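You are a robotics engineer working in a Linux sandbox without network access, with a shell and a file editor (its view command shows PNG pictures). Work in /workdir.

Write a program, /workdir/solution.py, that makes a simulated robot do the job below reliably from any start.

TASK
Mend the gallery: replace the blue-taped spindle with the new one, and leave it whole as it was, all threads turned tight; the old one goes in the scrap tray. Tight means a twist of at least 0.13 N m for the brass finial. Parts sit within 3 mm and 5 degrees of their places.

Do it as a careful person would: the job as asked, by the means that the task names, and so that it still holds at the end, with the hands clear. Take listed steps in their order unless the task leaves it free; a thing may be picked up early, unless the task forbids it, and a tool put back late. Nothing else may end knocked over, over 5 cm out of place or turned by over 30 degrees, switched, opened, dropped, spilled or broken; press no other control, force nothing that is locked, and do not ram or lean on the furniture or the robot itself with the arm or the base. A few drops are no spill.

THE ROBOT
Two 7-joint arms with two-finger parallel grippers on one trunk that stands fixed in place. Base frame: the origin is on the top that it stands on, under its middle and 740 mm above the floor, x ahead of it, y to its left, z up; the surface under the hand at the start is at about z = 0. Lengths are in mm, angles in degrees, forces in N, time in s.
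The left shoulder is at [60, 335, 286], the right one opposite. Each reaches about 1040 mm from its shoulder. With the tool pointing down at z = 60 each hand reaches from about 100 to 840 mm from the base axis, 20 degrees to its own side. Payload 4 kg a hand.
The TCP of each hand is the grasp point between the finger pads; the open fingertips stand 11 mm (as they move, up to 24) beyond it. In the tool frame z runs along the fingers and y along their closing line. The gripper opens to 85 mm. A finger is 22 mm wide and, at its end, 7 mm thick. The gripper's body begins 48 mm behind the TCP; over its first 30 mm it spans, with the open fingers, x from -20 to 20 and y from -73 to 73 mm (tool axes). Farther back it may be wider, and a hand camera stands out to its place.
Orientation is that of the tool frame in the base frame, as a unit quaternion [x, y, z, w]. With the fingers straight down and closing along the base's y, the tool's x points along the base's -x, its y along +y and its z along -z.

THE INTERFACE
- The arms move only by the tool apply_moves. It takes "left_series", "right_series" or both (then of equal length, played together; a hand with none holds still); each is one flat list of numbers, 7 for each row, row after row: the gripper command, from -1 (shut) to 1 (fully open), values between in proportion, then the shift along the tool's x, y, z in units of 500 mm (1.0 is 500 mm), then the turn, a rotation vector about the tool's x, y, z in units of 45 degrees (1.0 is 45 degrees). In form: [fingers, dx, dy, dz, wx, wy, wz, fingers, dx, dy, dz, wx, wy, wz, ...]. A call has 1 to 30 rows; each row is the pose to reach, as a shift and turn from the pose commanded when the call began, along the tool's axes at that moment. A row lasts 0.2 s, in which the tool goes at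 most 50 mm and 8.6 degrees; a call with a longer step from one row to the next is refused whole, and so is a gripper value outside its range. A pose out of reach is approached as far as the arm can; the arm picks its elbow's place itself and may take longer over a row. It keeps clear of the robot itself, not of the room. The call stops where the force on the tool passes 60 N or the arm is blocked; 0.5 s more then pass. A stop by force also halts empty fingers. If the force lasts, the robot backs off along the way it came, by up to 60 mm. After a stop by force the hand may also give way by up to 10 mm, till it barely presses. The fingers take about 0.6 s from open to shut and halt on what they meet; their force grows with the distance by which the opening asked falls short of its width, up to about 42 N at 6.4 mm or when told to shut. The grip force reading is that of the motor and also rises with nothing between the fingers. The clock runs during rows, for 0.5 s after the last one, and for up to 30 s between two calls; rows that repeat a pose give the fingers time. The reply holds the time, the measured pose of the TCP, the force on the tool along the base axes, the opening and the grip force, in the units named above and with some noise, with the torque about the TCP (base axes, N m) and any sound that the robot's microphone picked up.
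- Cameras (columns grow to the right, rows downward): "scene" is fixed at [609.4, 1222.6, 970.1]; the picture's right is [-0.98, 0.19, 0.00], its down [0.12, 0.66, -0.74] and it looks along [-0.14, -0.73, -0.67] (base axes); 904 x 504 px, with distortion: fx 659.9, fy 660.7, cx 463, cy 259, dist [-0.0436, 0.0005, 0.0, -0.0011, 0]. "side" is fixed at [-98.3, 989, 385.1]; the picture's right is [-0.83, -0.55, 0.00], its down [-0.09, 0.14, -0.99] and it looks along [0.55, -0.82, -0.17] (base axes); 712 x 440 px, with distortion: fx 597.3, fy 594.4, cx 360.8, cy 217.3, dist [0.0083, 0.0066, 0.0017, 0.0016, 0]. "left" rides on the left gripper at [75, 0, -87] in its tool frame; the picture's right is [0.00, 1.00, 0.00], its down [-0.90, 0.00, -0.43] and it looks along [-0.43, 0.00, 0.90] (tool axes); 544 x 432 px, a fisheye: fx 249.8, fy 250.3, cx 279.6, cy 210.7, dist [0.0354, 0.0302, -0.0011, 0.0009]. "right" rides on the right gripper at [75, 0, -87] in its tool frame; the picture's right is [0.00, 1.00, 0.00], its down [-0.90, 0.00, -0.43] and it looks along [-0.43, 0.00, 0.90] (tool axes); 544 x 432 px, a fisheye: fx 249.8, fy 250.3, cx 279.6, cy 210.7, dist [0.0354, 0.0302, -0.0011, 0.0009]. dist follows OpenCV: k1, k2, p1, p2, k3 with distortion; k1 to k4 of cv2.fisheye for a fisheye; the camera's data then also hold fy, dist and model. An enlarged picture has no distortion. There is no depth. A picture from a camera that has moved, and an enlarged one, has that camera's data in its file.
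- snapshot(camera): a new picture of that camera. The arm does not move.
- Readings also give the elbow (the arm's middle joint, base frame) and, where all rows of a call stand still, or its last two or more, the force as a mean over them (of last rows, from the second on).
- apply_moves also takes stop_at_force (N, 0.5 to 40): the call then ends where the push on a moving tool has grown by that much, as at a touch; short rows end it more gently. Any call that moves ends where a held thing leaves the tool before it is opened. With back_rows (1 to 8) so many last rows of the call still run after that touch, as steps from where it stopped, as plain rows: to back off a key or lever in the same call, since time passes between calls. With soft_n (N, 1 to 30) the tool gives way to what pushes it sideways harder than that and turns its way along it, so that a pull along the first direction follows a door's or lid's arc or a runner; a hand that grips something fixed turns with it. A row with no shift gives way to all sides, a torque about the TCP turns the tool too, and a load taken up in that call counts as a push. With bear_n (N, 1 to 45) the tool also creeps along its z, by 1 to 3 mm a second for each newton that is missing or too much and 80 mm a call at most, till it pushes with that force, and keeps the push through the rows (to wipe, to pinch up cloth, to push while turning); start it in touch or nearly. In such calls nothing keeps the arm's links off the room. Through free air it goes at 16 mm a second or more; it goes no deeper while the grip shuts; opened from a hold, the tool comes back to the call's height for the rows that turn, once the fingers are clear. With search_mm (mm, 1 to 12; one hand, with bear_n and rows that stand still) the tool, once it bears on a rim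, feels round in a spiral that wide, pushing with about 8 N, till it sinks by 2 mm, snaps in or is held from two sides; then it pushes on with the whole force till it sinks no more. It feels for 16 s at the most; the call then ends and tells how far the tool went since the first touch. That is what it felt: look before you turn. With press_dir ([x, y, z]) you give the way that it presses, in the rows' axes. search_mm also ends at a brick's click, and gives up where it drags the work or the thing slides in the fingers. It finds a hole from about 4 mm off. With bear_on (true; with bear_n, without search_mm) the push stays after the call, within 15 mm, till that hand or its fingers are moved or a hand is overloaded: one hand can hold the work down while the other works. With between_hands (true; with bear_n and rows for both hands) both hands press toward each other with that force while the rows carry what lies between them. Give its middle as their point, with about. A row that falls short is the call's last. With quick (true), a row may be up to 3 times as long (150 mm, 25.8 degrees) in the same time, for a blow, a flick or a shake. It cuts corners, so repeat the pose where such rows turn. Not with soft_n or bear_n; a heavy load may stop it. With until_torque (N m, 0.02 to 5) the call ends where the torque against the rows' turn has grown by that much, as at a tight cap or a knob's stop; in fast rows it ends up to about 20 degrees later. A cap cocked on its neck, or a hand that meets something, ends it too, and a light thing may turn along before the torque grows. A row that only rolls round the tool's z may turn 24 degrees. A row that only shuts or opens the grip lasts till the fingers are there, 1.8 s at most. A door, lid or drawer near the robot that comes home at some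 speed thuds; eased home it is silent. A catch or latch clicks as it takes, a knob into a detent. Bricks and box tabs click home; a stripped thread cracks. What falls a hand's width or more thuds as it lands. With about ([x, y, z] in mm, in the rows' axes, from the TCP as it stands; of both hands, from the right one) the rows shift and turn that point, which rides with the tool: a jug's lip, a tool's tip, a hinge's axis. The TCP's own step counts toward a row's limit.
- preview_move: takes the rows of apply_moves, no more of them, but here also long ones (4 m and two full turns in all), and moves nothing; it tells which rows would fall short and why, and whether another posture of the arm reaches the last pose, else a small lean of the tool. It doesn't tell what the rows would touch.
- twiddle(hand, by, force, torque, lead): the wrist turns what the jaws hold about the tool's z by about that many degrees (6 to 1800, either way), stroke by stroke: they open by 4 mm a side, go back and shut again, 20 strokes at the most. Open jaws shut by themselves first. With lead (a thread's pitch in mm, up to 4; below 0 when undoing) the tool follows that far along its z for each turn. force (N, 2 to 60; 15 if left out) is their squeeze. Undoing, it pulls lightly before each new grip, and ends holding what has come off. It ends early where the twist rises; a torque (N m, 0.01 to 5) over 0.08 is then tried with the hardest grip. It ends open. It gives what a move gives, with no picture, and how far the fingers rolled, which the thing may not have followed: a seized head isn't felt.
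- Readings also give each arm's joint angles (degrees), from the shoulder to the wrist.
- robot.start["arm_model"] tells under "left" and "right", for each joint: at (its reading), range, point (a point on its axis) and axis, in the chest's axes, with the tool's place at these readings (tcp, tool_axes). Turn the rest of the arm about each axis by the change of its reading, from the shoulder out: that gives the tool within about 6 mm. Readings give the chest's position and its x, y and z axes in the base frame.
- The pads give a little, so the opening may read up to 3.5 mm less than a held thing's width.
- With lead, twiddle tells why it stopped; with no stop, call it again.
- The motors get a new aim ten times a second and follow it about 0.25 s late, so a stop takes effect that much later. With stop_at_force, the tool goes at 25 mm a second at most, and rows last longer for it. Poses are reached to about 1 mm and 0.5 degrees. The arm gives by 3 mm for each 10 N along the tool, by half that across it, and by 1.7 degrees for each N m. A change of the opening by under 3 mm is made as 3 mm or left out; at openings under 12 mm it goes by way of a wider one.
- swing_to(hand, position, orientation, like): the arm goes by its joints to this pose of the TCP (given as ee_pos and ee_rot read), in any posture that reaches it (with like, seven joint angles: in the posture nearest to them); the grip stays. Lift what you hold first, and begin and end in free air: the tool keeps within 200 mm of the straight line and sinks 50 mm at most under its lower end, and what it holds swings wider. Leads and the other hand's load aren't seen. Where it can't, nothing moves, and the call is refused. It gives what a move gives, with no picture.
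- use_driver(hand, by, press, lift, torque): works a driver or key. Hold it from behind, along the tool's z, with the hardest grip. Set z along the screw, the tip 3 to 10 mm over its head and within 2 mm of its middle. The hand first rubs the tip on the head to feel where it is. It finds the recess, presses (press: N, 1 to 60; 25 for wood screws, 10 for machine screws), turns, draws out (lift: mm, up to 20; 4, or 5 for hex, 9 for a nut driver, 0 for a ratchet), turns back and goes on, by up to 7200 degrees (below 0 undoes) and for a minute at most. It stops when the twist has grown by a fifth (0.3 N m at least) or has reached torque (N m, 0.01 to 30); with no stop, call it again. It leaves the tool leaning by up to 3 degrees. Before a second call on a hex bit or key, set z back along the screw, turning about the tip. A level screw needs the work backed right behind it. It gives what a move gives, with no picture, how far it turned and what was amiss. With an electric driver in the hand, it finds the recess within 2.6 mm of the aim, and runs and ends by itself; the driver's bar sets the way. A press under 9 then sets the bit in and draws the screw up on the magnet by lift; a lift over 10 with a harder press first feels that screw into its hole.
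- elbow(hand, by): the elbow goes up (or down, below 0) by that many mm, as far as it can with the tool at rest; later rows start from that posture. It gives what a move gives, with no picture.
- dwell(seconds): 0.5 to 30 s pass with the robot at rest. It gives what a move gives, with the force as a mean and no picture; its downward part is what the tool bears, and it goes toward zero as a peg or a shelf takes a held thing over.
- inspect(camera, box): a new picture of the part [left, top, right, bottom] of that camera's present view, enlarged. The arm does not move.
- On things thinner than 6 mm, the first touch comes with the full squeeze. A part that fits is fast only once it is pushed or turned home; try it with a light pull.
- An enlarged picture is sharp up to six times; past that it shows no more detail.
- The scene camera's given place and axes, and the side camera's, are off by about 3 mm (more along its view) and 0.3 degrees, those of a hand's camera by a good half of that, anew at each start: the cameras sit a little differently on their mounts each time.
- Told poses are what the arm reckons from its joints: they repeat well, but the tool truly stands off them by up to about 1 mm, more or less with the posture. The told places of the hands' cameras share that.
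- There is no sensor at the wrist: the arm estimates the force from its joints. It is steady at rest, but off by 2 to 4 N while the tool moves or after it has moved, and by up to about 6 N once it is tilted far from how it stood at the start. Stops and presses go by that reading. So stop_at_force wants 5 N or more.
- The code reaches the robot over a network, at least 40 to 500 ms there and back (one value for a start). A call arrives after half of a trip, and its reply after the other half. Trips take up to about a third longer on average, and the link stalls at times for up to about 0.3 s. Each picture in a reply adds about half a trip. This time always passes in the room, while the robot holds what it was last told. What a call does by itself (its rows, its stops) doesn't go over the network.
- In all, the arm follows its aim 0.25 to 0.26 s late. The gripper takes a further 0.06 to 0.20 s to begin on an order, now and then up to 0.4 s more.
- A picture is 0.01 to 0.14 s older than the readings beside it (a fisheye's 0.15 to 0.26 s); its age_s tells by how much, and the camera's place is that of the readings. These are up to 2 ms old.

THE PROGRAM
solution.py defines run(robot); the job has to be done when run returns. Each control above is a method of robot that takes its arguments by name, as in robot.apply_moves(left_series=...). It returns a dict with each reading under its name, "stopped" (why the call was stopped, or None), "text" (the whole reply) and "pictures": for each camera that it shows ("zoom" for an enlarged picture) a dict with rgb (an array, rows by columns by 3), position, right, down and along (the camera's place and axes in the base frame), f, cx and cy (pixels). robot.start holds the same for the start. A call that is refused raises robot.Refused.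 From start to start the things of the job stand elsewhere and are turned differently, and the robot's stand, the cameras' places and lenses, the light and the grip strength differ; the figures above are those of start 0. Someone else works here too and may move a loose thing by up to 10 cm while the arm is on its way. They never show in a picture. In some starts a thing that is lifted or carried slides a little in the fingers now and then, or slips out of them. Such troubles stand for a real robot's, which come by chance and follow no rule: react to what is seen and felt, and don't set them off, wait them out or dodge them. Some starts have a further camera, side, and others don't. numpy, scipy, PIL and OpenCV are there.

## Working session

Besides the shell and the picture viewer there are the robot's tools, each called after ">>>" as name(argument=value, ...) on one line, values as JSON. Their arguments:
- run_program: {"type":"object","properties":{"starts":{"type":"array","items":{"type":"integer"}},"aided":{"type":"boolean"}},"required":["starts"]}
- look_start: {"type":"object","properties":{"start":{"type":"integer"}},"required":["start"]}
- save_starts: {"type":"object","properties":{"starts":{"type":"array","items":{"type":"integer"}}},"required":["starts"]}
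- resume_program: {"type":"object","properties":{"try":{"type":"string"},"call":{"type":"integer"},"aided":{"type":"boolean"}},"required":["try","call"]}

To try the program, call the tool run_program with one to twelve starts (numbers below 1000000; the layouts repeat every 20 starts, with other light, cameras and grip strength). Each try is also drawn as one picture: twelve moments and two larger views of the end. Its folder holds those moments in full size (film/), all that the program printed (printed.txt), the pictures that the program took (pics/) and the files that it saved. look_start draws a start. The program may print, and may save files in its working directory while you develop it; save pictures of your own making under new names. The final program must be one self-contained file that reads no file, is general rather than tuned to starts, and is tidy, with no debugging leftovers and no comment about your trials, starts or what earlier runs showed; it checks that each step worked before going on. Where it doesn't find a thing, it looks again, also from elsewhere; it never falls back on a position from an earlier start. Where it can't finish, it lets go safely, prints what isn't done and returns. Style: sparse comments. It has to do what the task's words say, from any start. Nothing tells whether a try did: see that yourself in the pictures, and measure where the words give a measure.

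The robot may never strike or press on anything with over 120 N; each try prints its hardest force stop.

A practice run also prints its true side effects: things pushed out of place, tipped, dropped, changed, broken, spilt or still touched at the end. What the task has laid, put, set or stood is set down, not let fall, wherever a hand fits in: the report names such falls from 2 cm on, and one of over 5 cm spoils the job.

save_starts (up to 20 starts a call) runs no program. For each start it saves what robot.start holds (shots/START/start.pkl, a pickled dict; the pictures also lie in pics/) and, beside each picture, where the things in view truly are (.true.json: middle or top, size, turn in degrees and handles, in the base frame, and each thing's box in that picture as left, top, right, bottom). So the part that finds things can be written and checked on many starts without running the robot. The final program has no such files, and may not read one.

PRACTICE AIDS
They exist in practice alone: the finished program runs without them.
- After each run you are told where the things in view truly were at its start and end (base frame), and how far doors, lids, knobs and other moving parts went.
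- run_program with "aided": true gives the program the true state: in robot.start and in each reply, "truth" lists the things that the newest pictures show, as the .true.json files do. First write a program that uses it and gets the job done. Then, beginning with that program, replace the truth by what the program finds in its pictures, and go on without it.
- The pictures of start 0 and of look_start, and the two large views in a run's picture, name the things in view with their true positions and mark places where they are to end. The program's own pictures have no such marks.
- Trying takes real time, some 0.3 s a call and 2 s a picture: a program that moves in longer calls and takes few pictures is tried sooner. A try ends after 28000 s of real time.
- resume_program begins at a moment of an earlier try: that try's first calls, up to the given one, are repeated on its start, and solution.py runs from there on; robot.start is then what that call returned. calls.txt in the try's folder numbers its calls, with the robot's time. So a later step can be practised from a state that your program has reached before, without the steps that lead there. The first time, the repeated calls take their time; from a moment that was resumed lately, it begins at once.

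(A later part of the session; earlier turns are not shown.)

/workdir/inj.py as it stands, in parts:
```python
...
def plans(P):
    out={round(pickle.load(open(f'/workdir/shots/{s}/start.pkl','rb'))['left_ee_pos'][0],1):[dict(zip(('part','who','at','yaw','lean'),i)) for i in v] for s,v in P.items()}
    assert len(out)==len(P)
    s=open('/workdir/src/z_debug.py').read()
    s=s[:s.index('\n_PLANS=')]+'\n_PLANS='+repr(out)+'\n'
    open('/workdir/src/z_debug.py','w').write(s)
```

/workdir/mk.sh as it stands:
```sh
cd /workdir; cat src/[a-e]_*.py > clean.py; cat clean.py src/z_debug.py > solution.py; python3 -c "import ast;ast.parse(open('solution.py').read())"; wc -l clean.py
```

```bash
cd /workdir && cat src/z_debug.py inj.py ed.py lg.sh ov.py
```

```text
# ======== debugging wrapper (not part of the final program)
import pickle, traceback, inspect as _ins
_LOG=open('dbg.txt','w'); _FITS=[]; _N=[0]; _JOB=[]; _TRUTH={}
np.set_printoptions(suppress=True,linewidth=200)
def _say(*a): print(*a,file=_LOG,flush=True)
def _who():
    return '/'.join([f.function for f in _ins.stack()[2:12][::-1] if f.function[0] not in '_<' and f.function not in('run','measure','go','play','travel','attempt','persist','move','bring','stand','look_from','look','zoom','g','view_held','from_both_sides') and f.filename==_who.__code__.co_filename])
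_fit0=fit
def _fit(views,shape,guess,give,reach,axes=np.eye(3)):
    r=_fit0(views,shape,guess,give,reach,axes); w=_who()
    name=[k for k,v in globals().items() if v is shape][0]
    _say('  FIT',len(_FITS),w,name,r[0].p.round(2),'d',(r[0].p-guess.p).round(2),'rot',rotvec(r[0].R@guess.R.T).round(2),'share %.2f'%r[1])
    _FITS.append(dict(who=w,shape=name,pics=[v.lens['_n'] for v in views],eyes=[(v.eye,v.axes) for v in views],pose=tuple(r[0]),guess=tuple(guess),give=give,reach=reach,axes=axes,share=r[1]))
    return r
fit=_fit
_play0=Arm.play
_INJECT=[]
def _play(self,steps,**o):
    try:
        for inj in list(_INJECT):
            if self.load and inj['part'] in self.load.name and inj['who'] in _who():
                _INJECT.remove(inj); _inject(self,**inj)
        return _play0(self,steps,**o)
    finally:
        P=self.pose; r=self.reply
        _say('#%d'%_N[0],r.get('t'),_who(),P.p,'e',(P.p-self.aim.p).round(1),'yaw %.1f'%self.yaw_of(P),np.degrees(P.R[:2,2]).round(1),'F',r[self.side+'_force'],'Mz',r[self.side+'_moment'][2],'w',self.width,r[self.side+'_grasp_force'],'j',np.round(r[self.side+'_joint angles']).astype(int),(r['stopped'] or '')[:150],*[l[:200] for l in r['text'].split('\n') if 'sound' in l or 'out of reach' in l])
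Arm.play=_play
def _inject(arm,part,who,at,yaw=0,lean=0):
    J=_JOB[0]; load=arm.load; back=arm.aim; _say('INJECT',part,who,at); print('INJECT',part,at)
    arm.travel(Pose(J.on_gallery(*at).p,down(yaw,lean))); arm.load=None
    arm.grip(load.gap+10); arm.go(arm.aim.p+60*UP); arm.grip(0); arm.travel(Pose(at_height(back.p,max(back.p[2],220)),back.R)); arm.load=load
    arm.grip(0)
_cl0=Job.check_load
def _cl(self,*a,**k):
    h=self.arm.hold; m=_cl0(self,*a,**k); _say('  MOVED',h is not self.arm.hold,h.p.round(1),'slant %.1f'%self.arm.slant,'hold',self.arm.hold.p.round(1)); return m
Job.check_load=_cl
_at0=Job.attempt
def _at(self,step,*a):
    ok=_at0(self,step,*a)
    if not ok:
        m=('FAILED',step.__name__,*[x.name for x in a[:1]],'|',str(self.setback)[:150],'| t',self.arm.reply.get('t'),'#%d'%_N[0]); _say(*m); print(*m)
    return ok
Job.attempt=_at
class _Spy:
    def __init__(s,r): s._r=r; s.start=r.start; s.Refused=r.Refused; s.pics=[]
    def __getattr__(s,k):
        f=getattr(s._r,k)
        def g(**kw):
            r=f(**kw); _N[0]+=1
            for p in (r.get('pictures') or {}).values():
                p['_n']=len(s.pics); s.pics.append(dict(p,rgb=cv2.imencode('.png',p['rgb'])[1],who=_who(),call=_N[0]))
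                _say('#%d'%_N[0],'PIC',p['_n'],k,_who(),*[(t['name'][:9],t.get('centre'),t['yaw'],t.get('tilt')) for t in r.get('truth') or [] if any(n in t['name'] for n in('finial','spindle','rail','base'))])
            if k=='preview_move': _say('#%d'%_N[0],'PREVIEW',r['text'][:160].replace('\n',' '))
            if k=='swing_to': _say('#%d'%_N[0],'SWING',r.get('t'),r.get(kw['hand']+'_joint angles'),r['stopped'])
            return r
        return g
_init0=Job.__init__
def _init(self,r): _JOB.append(self); _init0(self,r)
Job.__init__=_init
_run=run
def run(robot):
    spy=_Spy(robot)
    _INJECT.extend(_PLANS.get(round(robot.start['left_ee_pos'][0],1),[]))
    try: _run(spy)
    except Exception as e:
        _say(traceback.format_exc()); print('EXC',repr(e)[:200],[f.name for f in traceback.extract_tb(e.__traceback__)][3:])
    finally:
        J=_JOB[0]
        pickle.dump(dict(pics=spy.pics,fits=_FITS,mount=J.mount,grey=getattr(J.colours,'grey',0),bench=getattr(J.colours,'bench',0),gallery=J.gallery and tuple(J.gallery)),open('dbg.pkl','wb'))
_PLANS={351.2: [{'part': 'far', 'who': 'place_finial', 'at': (-140, -120, 75), 'yaw': -50, 'lean': 50}, {'part': 'near', 'who': 'place_finial', 'at': (0, -58, 70), 'yaw': -45, 'lean': 50}], 394.9: [{'part': 'far', 'who': 'place_finial', 'at': (20, -120, 200), 'yaw': 0, 'lean': 30}, {'part': 'near', 'who': 'place_finial', 'at': (-170, -100, 75), 'yaw': -70, 'lean': 50}], 360.8: [{'part': 'far', 'who': 'place_finial', 'at': (-60, -75, 200), 'yaw': -30, 'lean': 8}, {'part': 'near', 'who': 'place_finial', 'at': (-100, -60, 215), 'yaw': 0, 'lean': 8}], 373.7: [{'part': 'far', 'who': 'place_finial', 'at': (100, -50, 215), 'yaw': 0, 'lean': 8}, {'part': 'near', 'who': 'place_finial', 'at': (-112, -30, 215), 'yaw': 0, 'lean': 8}], 369.8: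 [{'part': 'old', 'who': 'scrap', 'at': (150, -150, 200), 'yaw': 0, 'lean': 30}], 422.4: [{'part': 'new', 'who': 'fit_spare', 'at': (60, -60, 300), 'yaw': 90, 'lean': 0}, {'part': 'rail', 'who': 'fit_rail', 'at': (0, -110, 200), 'yaw': 0, 'lean': 0}]}
import pickle,re,sys
def plans(P):
    out={round(pickle.load(open(f'/workdir/shots/{s}/start.pkl','rb'))['left_ee_pos'][0],1):[dict(zip(('part','who','at','yaw','lean'),i)) for i in v] for s,v in P.items()}
    assert len(out)==len(P)
    s=open('/workdir/src/z_debug.py').read()
    s=s[:s.index('\n_PLANS=')]+'\n_PLANS='+repr(out)+'\n'
    open('/workdir/src/z_debug.py','w').write(s)
def sub(p,*pairs):
    p='/workdir/src/'+p; s=open(p).read()
    for a,b in zip(pairs[::2],pairs[1::2]):
        assert s.count(a)==1,(s.count(a),a)
        s=s.replace(a,b)
    open(p,'w').write(s)
def cut(p,a,b,new):
    p='/workdir/src/'+p; s=open(p).read(); i=s.index(a); j=s.index(b,i)
    open(p,'w').write(s[:i]+new+s[j:])
#!/bin/sh
# lg.sh run from to [width]
awk -v a=$2 -v b=$3 '/^#/{n=substr($1,2)+0} n>=a&&n<=b' runs/$1/dbg.txt | sed -E 's/ +/ /g; s/\[ /[/g; s/ \]/]/g; s/(PIC [0-9]+ [a-z]+ [^ ]+).*/\1/' | cut -c1-${4:-210}
from dev import *
def load(run):
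    d=pickle.load(open(f'runs/{run}/dbg.pkl','rb'))
    for p in d['pics']: p['rgb']=cv2.imdecode(p['rgb'],1)
    return d
def views_of(d,f):
    V=[]
    for n,(e,a) in zip(f['pics'],f['eyes']):
        v=View(d['pics'][n],np.zeros(6)); v.eye,v.axes=e,a; V.append(v)
    return V
def tiles(run,sel,size=330,d=None):
    d=d or load(run); ims=[]
    for i,f in enumerate(d['fits']):
        if sel(i,f):
            for v in views_of(d,f):
                ims.append(label(overlay(v,[(globals()[f['shape']],Pose(*f['pose']))],size=size),f"{run[-7:]} {i} {f['who'][-22:]} {f['share']:.2f}"))
    return ims
if __name__=='__main__':
    run=sys.argv[1]; ids=eval(sys.argv[2]); cols=int(sys.argv[3]); size=int(sys.argv[4])
    mont(tiles(run,lambda i,f:i in ids,size),'pics/m.png',cols,size)
```

```bash
cd /workdir && sed -n 290,320p src/e_job.py; ls runs | tail -20
```

```text
        self.hover(spot, down(self.yaw + turn, lean))
        with suppress(Trouble):
            self.check_load()
        self.arm.go(Pose(self.arm.aim.p, down(self.yaw + turn, part.resting(self.arm.slant)[1])))
        self.set_down(0)
        part.spot = spot

    def seat(self, locate, lead_in, slack):
        """Lower the held turned part into its place; where it stands proud, look again and feel round."""
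        hover = self.arm.aim
        for shift in SEARCH:
            goal = locate()
            self.arm.settle(self.arm.tool_for(upright(goal + shift + (lead_in + 3) * UP)), self.arm.hold.p[None])
            self.arm.feel(-(lead_in + 8) * UP)
            if self.arm.load_pose.p[2] - goal[2] < slack:
                self.arm.let_go()
                return
            self.arm.go(self.arm.aim.p + 10 * UP, hover)
        raise Trouble(f'the {self.arm.load.name} does not go into its place')

    # ---- finials

    def measure_on_post(self, finial):
        """A finial's foot, and by how many degrees it is unscrewed."""
        foot = self.on_gallery(finial.post, z=RAIL_TOP).p
        views = self.from_both_sides(foot + BALL + 3 * UP, RAIL_TOP + 82, 26)
        guesses = [upright(foot + z * UP) for z in (0, 3, 6)]
        foot = measure(finial.name, views, FINIAL, guesses, (3, 3, 3, 0, 0, 0), 5, 0.5).p
        if finial.seated is None:
            finial.seated = foot[2]
        return foot, (foot[2] - finial.seated) / PITCH * 360
021_start27
021_start29
022_start0
022_start25
022_start29
022_start3
022_start4
022_start6
023_start1
023_start2
023_start3
023_start6
023_start7
023_start9
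024_start1
024_start12
024_start2
024_start5
024_start8
024_start9
```

```bash
cd /workdir && python3 - <<'E'
from inj import plans
plans({2:[('far','place_finial',(-140,-120,75),-50,50),('near','place_finial',(0,-58,70),-45,50)],
8:[('far','place_finial',(100,-50,215),0,8),('near','place_finial',(-112,-30,215),0,8)],
})
E
sh mk.sh
```

```text
1389 clean.py
```

>>> run_program(starts=[2,8,30,31,33,35])

```text
start 2: the program ran to its end; ended at 1339 s after 646 calls; force stops 0; side effects: gallery finial on the floor; picture: runs/025_start2/film.png
truly, at the start (base frame, mm): spindle middle [366.0, 440.0, 76.0], turned -180.0 degrees; spindle middle [322.0, 440.0, 76.0], turned -180.0 degrees; spindle middle [399.0, 353.0, 67.0], turned 148.0 degrees; spindle middle [234.0, 440.0, 76.0], turned -180.0 degrees; top rail middle [300.0, 440.0, 128.0], turned 180.0 degrees; brass finial middle [412.0, 440.0, 155.0], turned -180.0 degrees; brass finial middle [188.0, 440.0, 155.0], turned -180.0 degrees; blue-taped spindle middle [278.0, 440.0, 76.0], turned -180.0 degrees; scrap tray top [619.0, 380.0, 4.0], turned -176.0 degrees; parquetry leaflet middle [589.0, 60.0, 133.0], turned -90.0 degrees; broad diamond middle [420.0, 80.0, 10.0], turned -99.0 degrees; broad diamond middle [325.0, 128.0, 10.0], turned -86.0 degrees; broad diamond middle [230.0, 80.0, 10.0], turned -82.0 degrees; ten-sided frame middle [285.0, -100.0, 12.0], turned -90.0 degrees; broad diamond middle [420.0, 175.0, 10.0], turned -83.0 degrees; gallery base middle [300.0, 440.0, 77.0], turned -180.0 degrees
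truly, at the end (base frame, mm): spindle middle [367.0, 441.0, 76.0], turned -180.0 degrees; spindle middle [323.0, 441.0, 76.0], turned -180.0 degrees; spindle middle [279.0, 440.0, 76.0], turned 132.0 degrees; spindle middle [235.0, 441.0, 76.0], turned -180.0 degrees; top rail middle [301.0, 278.0, 15.0], turned -167.0 degrees; brass finial middle [481.0, 498.0, -727.0], turned -25.0 degrees; brass finial middle [280.0, 227.0, 20.0], turned 94.0 degrees; blue-taped spindle middle [618.0, 384.0, 12.0], turned 4.0 degrees; scrap tray top [621.0, 380.0, 4.0], turned -176.0 degrees; spindle block middle [393.0, 354.0, 11.0], turned 150.0 degrees; gallery base middle [301.0, 441.0, 77.0], turned -180.0 degrees; broad diamond middle [420.0, 175.0, 10.0], turned -83.0 degrees; slim diamond middle [325.0, -328.0, 10.0], turned -86.0 degrees; broad diamond middle [325.0, 128.0, 10.0], turned -86.0 degrees; broad diamond middle [230.0, 175.0, 10.0], turned -96.0 degrees; slim diamond middle [420.0, -280.0, 10.0], turned -99.0 degrees
FAILED bring far finial | the far finial is not where it should be | t 170.2 #57
FAILED bring rail | the rail slipped out of the fingers | t 512.1 #206
FAILED see_rail_home rail | the rail is not where it should be | t 522.3 #212
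FAILED bring rail | there is no free place on the bench for the rail | t 640.9 #275
FAILED see_rail_home rail | the rail is not where it should be | t 650.8 #281
FAILED bring rail | the rail is not between the fingers | t 727.9 #321
FAILED see_rail_home rail | the rail is not where it should be | t 738.0 #327
FAILED bring rail | there is no free place on the bench for the rail | t 863.8 #394
FAILED see_rail_home rail | the rail is not where it should be | t 873.6 #400
FAILED bring rail | there is no free place on the bench for the rail | t 998.4 #465
FAILED see_rail_home rail | the rail is not where it should be | t 1008.3 #471
FAILED bring rail | something is in the way to the rail | t 1044.4 #489
FAILED see_rail_home rail | the rail is not where it should be | t 1054.8 #495
FAILED bring rail | there is no free place on the bench for the rail | t 1180.1 #562
FAILED see_rail_home rail | the rail is not where it should be | t 1189.7 #568
FAILED bring rail | there is no free place on the bench for the rail | t 1321.2 #637
FAILED see_rail_home rail | the rail is not where it should be | t 1330.9 #643
Stopped: the rail is not where it should be. Not done: put the rail back, put on the far finial, tighten the far finial, put on the near finial, tighten the near finial, leave the old spindle in the tray

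start 8: the program ran to its end; ended at 2263 s after 1033 calls; force stops 0; side effects: none; picture: runs/025_start8/film.png
truly, at the start (base frame, mm): spindle middle [366.0, 290.0, 76.0], turned -180.0 degrees; spindle middle [322.0, 290.0, 76.0], turned -180.0 degrees; spindle middle [504.0, 334.0, 67.0], turned -171.0 degrees; spindle middle [234.0, 290.0, 76.0], turned -180.0 degrees; top rail middle [300.0, 290.0, 128.0], turned 180.0 degrees; brass finial middle [412.0, 290.0, 155.0], turned -180.0 degrees; brass finial middle [188.0, 290.0, 155.0], turned -180.0 degrees; blue-taped spindle middle [278.0, 290.0, 76.0], turned -180.0 degrees; scrap tray top [616.0, 227.0, 4.0], turned 178.0 degrees; broad diamond middle [420.0, 25.0, 10.0], turned -83.0 degrees; broad diamond middle [325.0, -22.0, 10.0], turned -86.0 degrees; broad diamond middle [420.0, -70.0, 10.0], turned -99.0 degrees; parquetry leaflet middle [589.0, -90.0, 133.0], turned -90.0 degrees; broad diamond middle [230.0, 25.0, 10.0], turned -96.0 degrees; gallery base middle [300.0, 290.0, 77.0], turned -180.0 degrees; broad diamond middle [230.0, -70.0, 10.0], turned -82.0 degrees
truly, at the end (base frame, mm): spindle middle [366.0, 290.0, 76.0], turned -180.0 degrees; spindle middle [323.0, 290.0, 76.0], turned -180.0 degrees; spindle middle [279.0, 291.0, 76.0], turned -171.0 degrees; spindle middle [235.0, 290.0, 76.0], turned -179.0 degrees; top rail middle [301.0, 290.0, 128.0], turned 180.0 degrees; brass finial middle [412.0, 289.0, 155.0], turned -105.0 degrees; brass finial middle [307.0, 153.0, 20.0], turned 68.0 degrees; blue-taped spindle middle [617.0, 228.0, 12.0], turned -1.0 degrees; scrap tray top [617.0, 227.0, 4.0], turned 178.0 degrees; gallery base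 middle [300.0, 290.0, 77.0], turned 180.0 degrees; spindle block middle [504.0, 334.0, 11.0], turned -171.0 degrees; ten-sided frame middle [285.0, -250.0, 12.0], turned -90.0 degrees; scrap tray middle [617.0, 227.0, 18.0], turned 178.0 degrees; slim diamond middle [420.0, -430.0, 10.0], turned -99.0 degrees; slim diamond middle [325.0, -478.0, 10.0], turned -86.0 degrees
FAILED bring far finial | the far finial was not found | t 652.0 #280
FAILED measure_on_post far finial | the far finial is not where it should be | t 661.6 #286
FAILED bring far finial | the far finial was not found | t 761.1 #332
FAILED measure_on_post far finial | the far finial is not where it should be | t 770.7 #338
INJECT far (100, -50, 215)
FAILED bring far finial | the far finial slipped out of the fingers | t 859.9 #382
FAILED measure_on_post far finial | the far finial is not where it should be | t 869.2 #388
FAILED bring far finial | the far finial was not found | t 974.5 #436
FAILED measure_on_post far finial | the far finial is not where it should be | t 984.1 #442
FAILED bring near finial | the near finial was not found | t 1356.0 #595
FAILED measure_on_post near finial | the near finial is not where it should be | t 1364.6 #601
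FAILED bring near finial | the near finial is not between the fingers | t 1474.1 #652
FAILED measure_on_post near finial | the near finial is not where it should be | t 1488.8 #660
FAILED bring near finial | the near finial was not found | t 1608.6 #716
FAILED measure_on_post near finial | the near finial is not where it should be | t 1617.3 #722
FAILED bring near finial | the near finial was not found | t 1737.9 #778
FAILED measure_on_post near finial | the near finial is not where it should be | t 1746.5 #784
FAILED bring near finial | the near finial was not found | t 1867.1 #840
FAILED measure_on_post near finial | the near finial is not where it should be | t 1875.9 #846
FAILED bring near finial | the near finial was not found | t 1996.5 #902
FAILED measure_on_post near finial | the near finial is not where it should be | t 2005.1 #908
FAILED bring near finial | the near finial was not found | t 2130.7 #966
FAILED measure_on_post near finial | the near finial is not where it should be | t 2139.4 #972
FAILED bring near finial | the near finial was not found | t 2251.5 #1026
FAILED measure_on_post near finial | the near finial is not where it should be | t 2260.1 #1032
Stopped: the near finial is not where it should be. Not done: put on the near finial, tighten the near finial, leave the old spindle in the tray

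start 30: the program ran to its end; ended at 1026 s after 401 calls; force stops 0; side effects: none; picture: runs/025_start30/film.png
truly, at the start (base frame, mm): spindle middle [416.0, 290.0, 76.0], turned -180.0 degrees; spindle middle [372.0, 290.0, 76.0], turned -180.0 degrees; spindle middle [525.0, 217.0, 67.0], turned 170.0 degrees; spindle middle [284.0, 290.0, 76.0], turned -180.0 degrees; top rail middle [350.0, 290.0, 128.0], turned 180.0 degrees; brass finial middle [462.0, 290.0, 155.0], turned -180.0 degrees; brass finial middle [238.0, 290.0, 155.0], turned -180.0 degrees; blue-taped spindle middle [328.0, 290.0, 76.0], turned -180.0 degrees; scrap tray top [683.0, 277.0, 4.0], turned -177.0 degrees; broad diamond middle [470.0, 25.0, 10.0], turned -83.0 degrees; broad diamond middle [375.0, -22.0, 10.0], turned -86.0 degrees; broad diamond middle [470.0, -70.0, 10.0], turned -99.0 degrees; spindle block middle [525.0, 217.0, 11.0], turned 170.0 degrees; parquetry leaflet middle [639.0, -90.0, 133.0], turned -90.0 degrees; broad diamond middle [280.0, 25.0, 10.0], turned -96.0 degrees; gallery base middle [350.0, 290.0, 77.0], turned -180.0 degrees
truly, at the end (base frame, mm): spindle middle [415.0, 289.0, 76.0], turned 179.0 degrees; spindle middle [371.0, 289.0, 76.0], turned 179.0 degrees; spindle middle [327.0, 290.0, 76.0], turned 168.0 degrees; spindle middle [283.0, 290.0, 76.0], turned -179.0 degrees; top rail middle [348.0, 289.0, 128.0], turned 180.0 degrees; brass finial middle [461.0, 289.0, 155.0], turned 112.0 degrees; brass finial middle [237.0, 291.0, 155.0], turned 112.0 degrees; blue-taped spindle middle [683.0, 278.0, 12.0], turned 3.0 degrees; scrap tray top [683.0, 277.0, 4.0], turned -177.0 degrees; gallery base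 middle [349.0, 290.0, 77.0], turned 180.0 degrees; spindle block middle [525.0, 217.0, 11.0], turned 170.0 degrees; ten-sided frame middle [335.0, -250.0, 12.0], turned -90.0 degrees; slim diamond middle [375.0, -478.0, 10.0], turned -86.0 degrees; slim diamond middle [470.0, -430.0, 10.0], turned -99.0 degrees; scrap tray middle [683.0, 277.0, 18.0], turned -177.0 degrees

start 31: the program ran to its end; ended at 996 s after 365 calls; force stops 0; side effects: none; picture: runs/025_start31/film.png
truly, at the start (base frame, mm): spindle middle [416.0, 290.0, 76.0], turned -180.0 degrees; spindle middle [372.0, 290.0, 76.0], turned -180.0 degrees; spindle middle [563.0, 331.0, 67.0], turned -178.0 degrees; spindle middle [284.0, 290.0, 76.0], turned -180.0 degrees; top rail middle [350.0, 290.0, 128.0], turned 180.0 degrees; brass finial middle [462.0, 290.0, 155.0], turned -180.0 degrees; brass finial middle [238.0, 290.0, 155.0], turned -180.0 degrees; blue-taped spindle middle [328.0, 290.0, 76.0], turned -180.0 degrees; scrap tray top [669.0, 271.0, 4.0], turned -179.0 degrees; broad diamond middle [375.0, -22.0, 10.0], turned -86.0 degrees; broad diamond middle [280.0, 25.0, 10.0], turned -96.0 degrees; broad diamond middle [470.0, 25.0, 10.0], turned -83.0 degrees; broad diamond middle [280.0, -70.0, 10.0], turned -82.0 degrees; broad diamond middle [470.0, -70.0, 10.0], turned -99.0 degrees; gallery base middle [350.0, 290.0, 77.0], turned -180.0 degrees; parquetry leaflet middle [639.0, -90.0, 133.0], turned -90.0 degrees
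truly, at the end (base frame, mm): spindle middle [415.0, 289.0, 76.0], turned -180.0 degrees; spindle middle [371.0, 290.0, 76.0], turned -179.0 degrees; spindle middle [327.0, 290.0, 76.0], turned -178.0 degrees; spindle middle [283.0, 291.0, 76.0], turned -180.0 degrees; top rail middle [349.0, 290.0, 128.0], turned 179.0 degrees; brass finial middle [461.0, 289.0, 155.0], turned 140.0 degrees; brass finial middle [237.0, 291.0, 155.0], turned 137.0 degrees; blue-taped spindle middle [668.0, 272.0, 12.0], turned -1.0 degrees; scrap tray top [670.0, 271.0, 4.0], turned -179.0 degrees; gallery base middle [349.0, 290.0, 77.0], turned 180.0 degrees; spindle block middle [563.0, 331.0, 11.0], turned -178.0 degrees; ten-sided frame middle [335.0, -250.0, 12.0], turned -90.0 degrees; slim diamond middle [375.0, -478.0, 10.0], turned -86.0 degrees; slim diamond middle [470.0, -430.0, 10.0], turned -99.0 degrees; scrap tray middle [670.0, 271.0, 18.0], turned -179.0 degrees

start 33: the program ran to its end; ended at 929 s after 363 calls; force stops 0; side effects: none; picture: runs/025_start33/film.png
truly, at the start (base frame, mm): spindle middle [366.0, 340.0, 76.0], turned -180.0 degrees; spindle middle [322.0, 340.0, 76.0], turned -180.0 degrees; spindle middle [513.0, 348.0, 67.0], turned -167.0 degrees; spindle middle [234.0, 340.0, 76.0], turned -180.0 degrees; top rail middle [300.0, 340.0, 128.0], turned 180.0 degrees; brass finial middle [412.0, 340.0, 155.0], turned -180.0 degrees; brass finial middle [188.0, 340.0, 155.0], turned -180.0 degrees; blue-taped spindle middle [278.0, 340.0, 76.0], turned -180.0 degrees; scrap tray top [630.0, 338.0, 4.0], turned -176.0 degrees; broad diamond middle [325.0, 28.0, 10.0], turned -86.0 degrees; broad diamond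 middle [420.0, 75.0, 10.0], turned -83.0 degrees; broad diamond middle [420.0, -20.0, 10.0], turned -99.0 degrees; parquetry leaflet middle [589.0, -40.0, 133.0], turned -90.0 degrees; broad diamond middle [230.0, 75.0, 10.0], turned -96.0 degrees; broad diamond middle [230.0, -20.0, 10.0], turned -82.0 degrees; gallery base middle [300.0, 340.0, 77.0], turned -180.0 degrees
truly, at the end (base frame, mm): spindle middle [366.0, 339.0, 76.0], turned -178.0 degrees; spindle middle [322.0, 340.0, 76.0], turned -180.0 degrees; spindle middle [277.0, 340.0, 76.0], turned -166.0 degrees; spindle middle [234.0, 341.0, 76.0], turned 180.0 degrees; top rail middle [300.0, 340.0, 128.0], turned 179.0 degrees; brass finial middle [412.0, 339.0, 155.0], turned 109.0 degrees; brass finial middle [188.0, 341.0, 155.0], turned 113.0 degrees; blue-taped spindle middle [620.0, 338.0, 12.0], turned 4.0 degrees; scrap tray top [630.0, 338.0, 4.0], turned -176.0 degrees; gallery base middle [300.0, 340.0, 77.0], turned 180.0 degrees; spindle block middle [513.0, 348.0, 11.0], turned -167.0 degrees; slim diamond middle [420.0, -380.0, 10.0], turned -99.0 degrees; ten-sided frame middle [285.0, -200.0, 12.0], turned -90.0 degrees; scrap tray middle [630.0, 338.0, 18.0], turned -176.0 degrees; slim diamond middle [325.0, -428.0, 10.0], turned -86.0 degrees; broad diamond middle [420.0, 75.0, 10.0], turned -83.0 degrees

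start 35: the program ran to its end; ended at 988 s after 411 calls; force stops 0; side effects: none; picture: runs/025_start35/film.png
truly, at the start (base frame, mm): spindle middle [416.0, 290.0, 76.0], turned -180.0 degrees; spindle middle [372.0, 290.0, 76.0], turned -180.0 degrees; spindle middle [497.0, 206.0, 67.0], turned -178.0 degrees; spindle middle [284.0, 290.0, 76.0], turned -180.0 degrees; top rail middle [350.0, 290.0, 128.0], turned 180.0 degrees; brass finial middle [462.0, 290.0, 155.0], turned -180.0 degrees; brass finial middle [238.0, 290.0, 155.0], turned -180.0 degrees; blue-taped spindle middle [328.0, 290.0, 76.0], turned -180.0 degrees; scrap tray top [671.0, 282.0, 4.0], turned 172.0 degrees; broad diamond middle [375.0, -22.0, 10.0], turned -86.0 degrees; broad diamond middle [280.0, 25.0, 10.0], turned -96.0 degrees; broad diamond middle [470.0, 25.0, 10.0], turned -83.0 degrees; broad diamond middle [280.0, -70.0, 10.0], turned -82.0 degrees; broad diamond middle [470.0, -70.0, 10.0], turned -99.0 degrees; parquetry leaflet middle [639.0, -90.0, 133.0], turned -90.0 degrees; spindle block middle [497.0, 206.0, 11.0], turned -178.0 degrees
truly, at the end (base frame, mm): spindle middle [416.0, 289.0, 76.0], turned -180.0 degrees; spindle middle [372.0, 290.0, 76.0], turned -180.0 degrees; spindle middle [329.0, 290.0, 76.0], turned -178.0 degrees; spindle middle [285.0, 290.0, 76.0], turned -180.0 degrees; top rail middle [351.0, 289.0, 128.0], turned 179.0 degrees; brass finial middle [463.0, 289.0, 155.0], turned 93.0 degrees; brass finial middle [239.0, 291.0, 155.0], turned 107.0 degrees; blue-taped spindle middle [665.0, 282.0, 12.0], turned -7.0 degrees; scrap tray top [671.0, 282.0, 4.0], turned 172.0 degrees; gallery base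 middle [351.0, 290.0, 77.0], turned 180.0 degrees; spindle block middle [497.0, 206.0, 11.0], turned -178.0 degrees; ten-sided frame middle [335.0, -250.0, 12.0], turned -90.0 degrees; slim diamond middle [375.0, -478.0, 10.0], turned -86.0 degrees; slim diamond middle [470.0, -430.0, 10.0], turned -99.0 degrees; scrap tray middle [671.0, 282.0, 18.0], turned 172.0 degrees
FAILED bring rail | the rail slipped out of the fingers | t 386.3 #142
FAILED measure_posts rail | the post is not where it should be | t 389.4 #146
```

```bash
cd /workdir && ./lg.sh 025_start2 42 70 200; echo ......; ./lg.sh 025_start2 196 215 200
```

```text
#42 134.9 unscrew/turn_finial/reach_in/feel [412.6 439.5 180.7] e [-0.3 0.3 -0.2] yaw -118.5 [0.1 0.1] F [-0.4, 0.0, 1.9] Mz 0.02 w 38.0 0.1 j [9 19 34 113 -13 52 150] 
#43 135.9 unscrew/turn_finial/reach_in/settle [412.7 439.4 181.1] e [-0.2 0.2 0.2] yaw -118.5 [0.2 0.1] F [-0.4, -0.1, 2.0] Mz 0.02 w 38.0 0.0 j [9 18 34 113 -13 52 150] 
#44 141.0 unscrew/turn_finial/stroke [412.5 438.8 181.8] e [-0.4 -0.4 0.6] yaw 102.2 [-0. 0.3] F [1.0, -2.3, -0.1] Mz 0.03 w 25.6 24.7 j [37 52 98 113 -52 81 -26] 
#45 148.6 unscrew/turn_finial/stroke [413.4 438.6 183.2] e [0.5 -0.6 1.9] yaw 102.0 [0.1 0.1] F [1.0, -2.3, 2.7] Mz 0.12 w 25.6 19.2 j [37 53 99 113 -52 83 -25] 
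#46 149.6 unscrew/leave_finial/grip [412.6 439.6 182.1] e [-0.3 0.4 0.8] yaw 101.9 [0.2 0.] F [-0.6, -1.5, 0.8] Mz 0.08 w 37.6 0.0 j [37 53 99 113 -52 83 -25] 
#47 151.0 unscrew/leave_finial [412.7 438.9 221.9] e [-0.2 -0.3 0.6] yaw 101.9 [0.1 0.1] F [-0.5, -0.3, -2.2] Mz -0.03 w 37.6 0.1 j [39 49 102 109 -48 86 -28] 
#48 152.6 straighten/swing [413.2 439.3 350.3] e [0.3 0.1 0.3] yaw 101.9 [0.1 0.1] F [-0.9, 1.0, -0.7] Mz 0.02 w 37.6 0.1 j [40 42 111 92 -40 102 -35] 
#49 SWING 158.3 [1.9, 2.2, 3.3, 95.3, -0.3, 82.5, 1.2] None
#50 159.9 lift_finial/reserve_spot [278.1 351.7 260.5] e [-1.5 1.4 0.5] yaw -0.6 [-0.2 0.2] F [1.3, -1.2, 0.6] Mz -0.08 w 85.3 0.0 j [0 -9 4 124 1 66 5] 
#51 PIC 13 snapshot lift_finial/reserve_spot
 FIT 33 lift_finial/reserve_spot/choose_spot/spare_in SPINDLE [394.01 353.52 14.] d [0.01 -0.48 0.] rot [0. 0. 0.] share 0.87
#52 162.8 lift_finial/measure_on_post [411.9 440.3 217.1] e [-0.1 0.6 0.1] yaw -63.8 [-0.3 -0.1] F [-1.9, -0.6, -1.0] Mz -0.1 w 85.3 0.1 j [-10 14 10 108 -3 58 84] 
#53 PIC 14 inspect lift_finial/measure_on_post
#54 167.8 lift_finial/measure_on_post [412.4 440. 217.5] e [0.4 0.3 0.5] yaw 96.2 [-0.3 0.2] F [-1.2, 1.1, -0.2] Mz 0.0 w 85.3 0.1 j [12 16 37 109 -11 59 -67] 
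#55 PIC 15 inspect lift_finial/measure_on_post
 FIT 34 lift_finial/measure_on_post FINIAL [405.71 442.62 133.69] d [-6.34 2.96 -1.31] rot [0. 0. 0.] share 0.17
 FIT 35 lift_finial/measure_on_post FINIAL [416.69 444.28 138.81] d [4.65 4.63 0.81] rot [0. 0. 0.] share 0.12
 FIT 36 lift_finial/measure_on_post FINIAL [404.64 438.66 140.87] d [-7.41 -1. -0.13] rot [0. 0. 0.] share 0.14
#56 169.2 back_off/grip [412.3 440. 217.6] e [0.3 0.3 0.6] yaw 96.2 [-0.3 0.2] F [-1.3, 0.9, -0.2] Mz 0.0 w 85.3 0.1 j [12 16 37 109 -11 59 -67] 
#57 170.2 back_off [412.3 440. 217.6] e [0.3 0.3 0.6] yaw 96.2 [-0.3 0.2] F [-1.0, 0.7, -0.1] Mz 0.0 w 85.3 0.0 j [12 16 37 109 -11 59 -67] 
FAILED bring far finial | the far finial is not where it should be | t 170.2 #57
#58 173.0 see_stud_bare [412. 440.2 215.8] e [-0. 0.5 0.8] yaw 16.3 [-0.2 0.3] F [-0.2, -0.7, -1.4] Mz 0.01 w 85.3 0.1 j [0 14 21 109 -6 58 8] 
#59 PIC 16 inspect see_stud_bare/measure_stud
 FIT 37 see_stud_bare/measure_stud STUD_END [413.26 438.74 121.] d [1.21 -0.92 0.] rot [0. 0. 0.] share 0.96
#60 175.5 unscrew/measure_on_post [188. 442.1 217.2] e [-0. 1.3 0.2] yaw -34.3 [-0.1 -0.1] F [1.5, -0.7, -0.8] Mz 0.06 w 85.3 0.1 j [-8 -16 26 136 8 58 63] 
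#61 PIC 17 inspect unscrew/measure_on_post
#62 180.1 unscrew/measure_on_post [188.1 442.3 218.] e [0.1 1.5 1.] yaw 112.2 [-0.1 0.2] F [0.4, -1.3, -0.7] Mz -0.07 w 85.3 0.1 j [-39 -13 2 136 1 58 -72] 
#63 PIC 18 inspect unscrew/measure_on_post
 FIT 38 unscrew/measure_on_post FINIAL [188.51 439.86 134.54] d [0.46 -0.94 -0.46] rot [0. 0. 0.] share 0.93
 FIT 39 unscrew/measure_on_post FINIAL [188.5 439.86 134.59] d [0.46 -0.94 -3.41] rot [0. 0. 0.] share 0.93
 FIT 40 unscrew/measure_on_post FINIAL [188.5 439.85 134.62] d [0.46 -0.94 -6.38] rot [0. 0. 0.] share 0.82
#64 185.1 unscrew/turn_finial/reach_in [188.1 441.3 217.3] e [-0.4 1.4 0.3] yaw -34.0 [-0. 0.4] F [-1.7, 0.6, -1.0] Mz -0.05 w 37.6 0.0 j [-7 -16 26 136 8 58 61] 
#65 187.9 unscrew/turn_finial/reach_in/feel [188.6 441.3 175.3] e [0.1 1.4 0.8] yaw -34.0 [-0. 0.4] F [-0.4, -0.5, -0.3] Mz 0.04 w 37.6 0.1 j [-7 -10 29 142 7 46 64] 
#66 188.9 unscrew/turn_finial/reach_in/settle [188.6 441.3 175.4] e [0.1 1.4 0.9] yaw -34.0 [-0. 0.4] F [-0.2, -0.5, -0.2] Mz 0.05 w 37.6 0.1 j [-7 -10 29 142 7 46 64] 
#67 190.3 unscrew/turn_finial/reach_in/settle [188.6 441.4 175.4] e [0.1 1.5 0.9] yaw -34.1 [-0.1 -0.3] F [0.8, -0.6, -0.1] Mz 0.03 w 37.6 0.0 j [-7 -10 30 142 6 47 66] 
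#68 191.8 unscrew/turn_finial/reach_in/settle [188.1 440.6 174.5] e [-0.4 0.7 -0.] yaw -34.2 [-0.3 0.2] F [1.0, -0.7, 0.5] Mz 0.02 w 37.6 0.1 j [-7 -10 29 142 7 46 65] 
#69 193.2 unscrew/turn_finial/reach_in/settle [188.6 439.6 174.5] e [0.1 -0.3 -0.] yaw -34.2 [-0.1 -0.2] F [0.5, -2.1, -0.2] Mz -0.02 w 37.6 0.1 j [-7 -10 30 143 6 46 66] 
#70 197.1 unscrew/turn_finial/stroke [188.1 439.7 175.7] e [-0.4 -0.2 0.4] yaw 110.2 [-0.1 -0.1] F [-5.2, -1.9, 0.4] Mz 0.0 w 26.0 24.7 j [-111 -14 -55 140 -16 49 -43] 
......
#196 492.0 pick_up/reach_in [308.3 279.6 214.8] e [0.6 -0.2 -0.2] yaw -0.3 [0.1 -0.] F [0.1, -0.1, -0.9] Mz 0.02 w 46.4 0.1 j [-23 1 -34 125 0 54 -11] 
#198 502.9 pick_up/reach_in/feel [309.4 279.2 22.5] e [1.7 -0.6 -0.5] yaw -0.2 [-0. -0.2] F [-0.3, 0.6, 0.6] Mz -0.03 w 46.4 0.1 j [5 32 -8 142 33 7 -44] 
#199 503.9 pick_up/reach_in/settle [309.6 279.2 22.7] e [1.9 -0.6 -0.3] yaw -0.2 [0.1 -0.1] F [0.0, 0.4, 0.7] Mz -0.02 w 46.4 0.1 j [5 32 -8 142 33 7 -44] 
#200 505.3 pick_up/reach_in/settle [308.9 279.3 22.8] e [1.2 -0.5 -0.2] yaw -0.2 [0.2 -0.2] F [0.0, -0.9, -0.1] Mz -0.06 w 46.4 0.0 j [6 32 -7 142 33 7 -44] 
#201 506.7 pick_up/reach_in/settle [308.3 279.6 22.9] e [0.6 -0.2 -0.1] yaw 0.0 [0.2 -0.2] F [0.4, -0.5, 0.1] Mz -0.05 w 46.4 0.0 j [6 32 -7 142 32 7 -44] 
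#202 508.2 pick_up/take/grip [308.5 279.3 24.1] e [0.8 -0.5 1.1] yaw 0.1 [0.3 -0.1] F [0.3, 0.5, 3.1] Mz 0.16 w 30.0 25.1 j [6 32 -7 142 32 7 -44] 
#203 PIC 51 inspect pick_up/take
 FIT 81 pick_up/take RAIL_FRONT [300.4 279.53 0.] d [0.68 -0.25 0.] rot [0. 0. 0.26] share 0.96
#204 509.9 fit_rail [307.7 279.3 176.8] e [0. 0. 0.] yaw 0.1 [0.3 0.2] F [-0.1, -1.0, -0.7] Mz -0.05 w 0.0 18.2 j [-22 6 -36 130 5 45 -17] stopped in row 5 (left hand): the held thing left the tool; t
#205 510.9 back_off/grip [307.7 279.4 176.7] e [0. 0.1 -0.1] yaw 0.1 [0.3 0.2] F [-0.3, -1.0, -0.4] Mz -0.04 w 12.0 0.0 j [-22 6 -36 130 5 46 -17] 
#206 512.1 back_off [307.6 279.3 214.1] e [-0.1 0. -0.] yaw 0.1 [0.3 0.2] F [0.4, -0.6, -1.2] Mz -0.01 w 12.0 0.0 j [-24 0 -35 125 0 54 -12] 
FAILED bring rail | the rail slipped out of the fingers | t 512.1 #206
#207 514.9 see_rail_home/measure_on_posts [300.6 440.9 259.9] e [-0.2 0.9 -0.1] yaw -56.3 [-0. -0.3] F [-0.1, -2.6, 1.5] Mz -0.01 w 85.3 0.0 j [7 -4 31 119 2 64 79] 
#208 PIC 52 inspect see_rail_home/measure_on_posts
#209 519.9 see_rail_home/measure_on_posts [300.8 440.7 259.5] e [-0. 0.7 -0.5] yaw 103.6 [0.2 -0.1] F [-0.8, -0.9, -0.3] Mz 0.03 w 85.3 0.0 j [-3 -3 21 119 1 64 -80] 
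#210 PIC 53 inspect see_rail_home/measure_on_posts
 FIT 82 see_rail_home/measure_on_posts RAIL [300.03 437.17 122.79] d [-0.8 -2.88 1.79] rot [0. -0.19 -0.17] share 0.19
 FIT 83 see_rail_home/measure_on_posts RAIL [298.11 438.62 129.82] d [-2.72 -1.43 0.82] rot [-0. -1. 0.12] share 0.21
 FIT 84 see_rail_home/measure_on_posts RAIL [303.58 437.01 143.45] d [2.76 -3.03 -0.55] rot [-0. 0.17 -0.43] share 0.19
#211 521.3 back_off/grip [300.8 440.7 259.4] e [-0. 0.7 -0.6] yaw 103.5 [0.2 -0.1] F [-0.6, -0.9, -0.3] Mz 0.03 w 85.3 0.1 j [-3 -3 21 119 1 64 -80] 
#212 522.3 back_off [300.8 440.7 259.5] e [-0. 0.7 -0.5] yaw 103.5 [0.2 -0.1] F [-0.5, -0.6, -0.6] Mz 0.01 w 85.3 0.0 j [-3 -3 21 119 1 64 -80] 
FAILED see_rail_home rail | the rail is not where it should be | t 522.3 #212
#213 525.8 measure_posts [308.4 440.4 224.5] e [-0.4 0.3 -0.5] yaw 0.2 [-0.1 -0.] F [0.1, 0.4, 0.7] Mz -0.03 w 85.3 0.1 j [-2 1 23 123 0 57 24] 
#214 PIC 54 inspect measure_posts
 FIT 85 measure_posts POST [188.99 439.85 121.] d [0.16 0.07 0.] rot [0. 0. 0.] share 0.91
#215 PIC 55 inspect measure_posts
 FIT 86 measure_posts POST [413.13 440.22 121.] d [0.3 -0.08 0.] rot [0. 0. 0.] share 0.89
```

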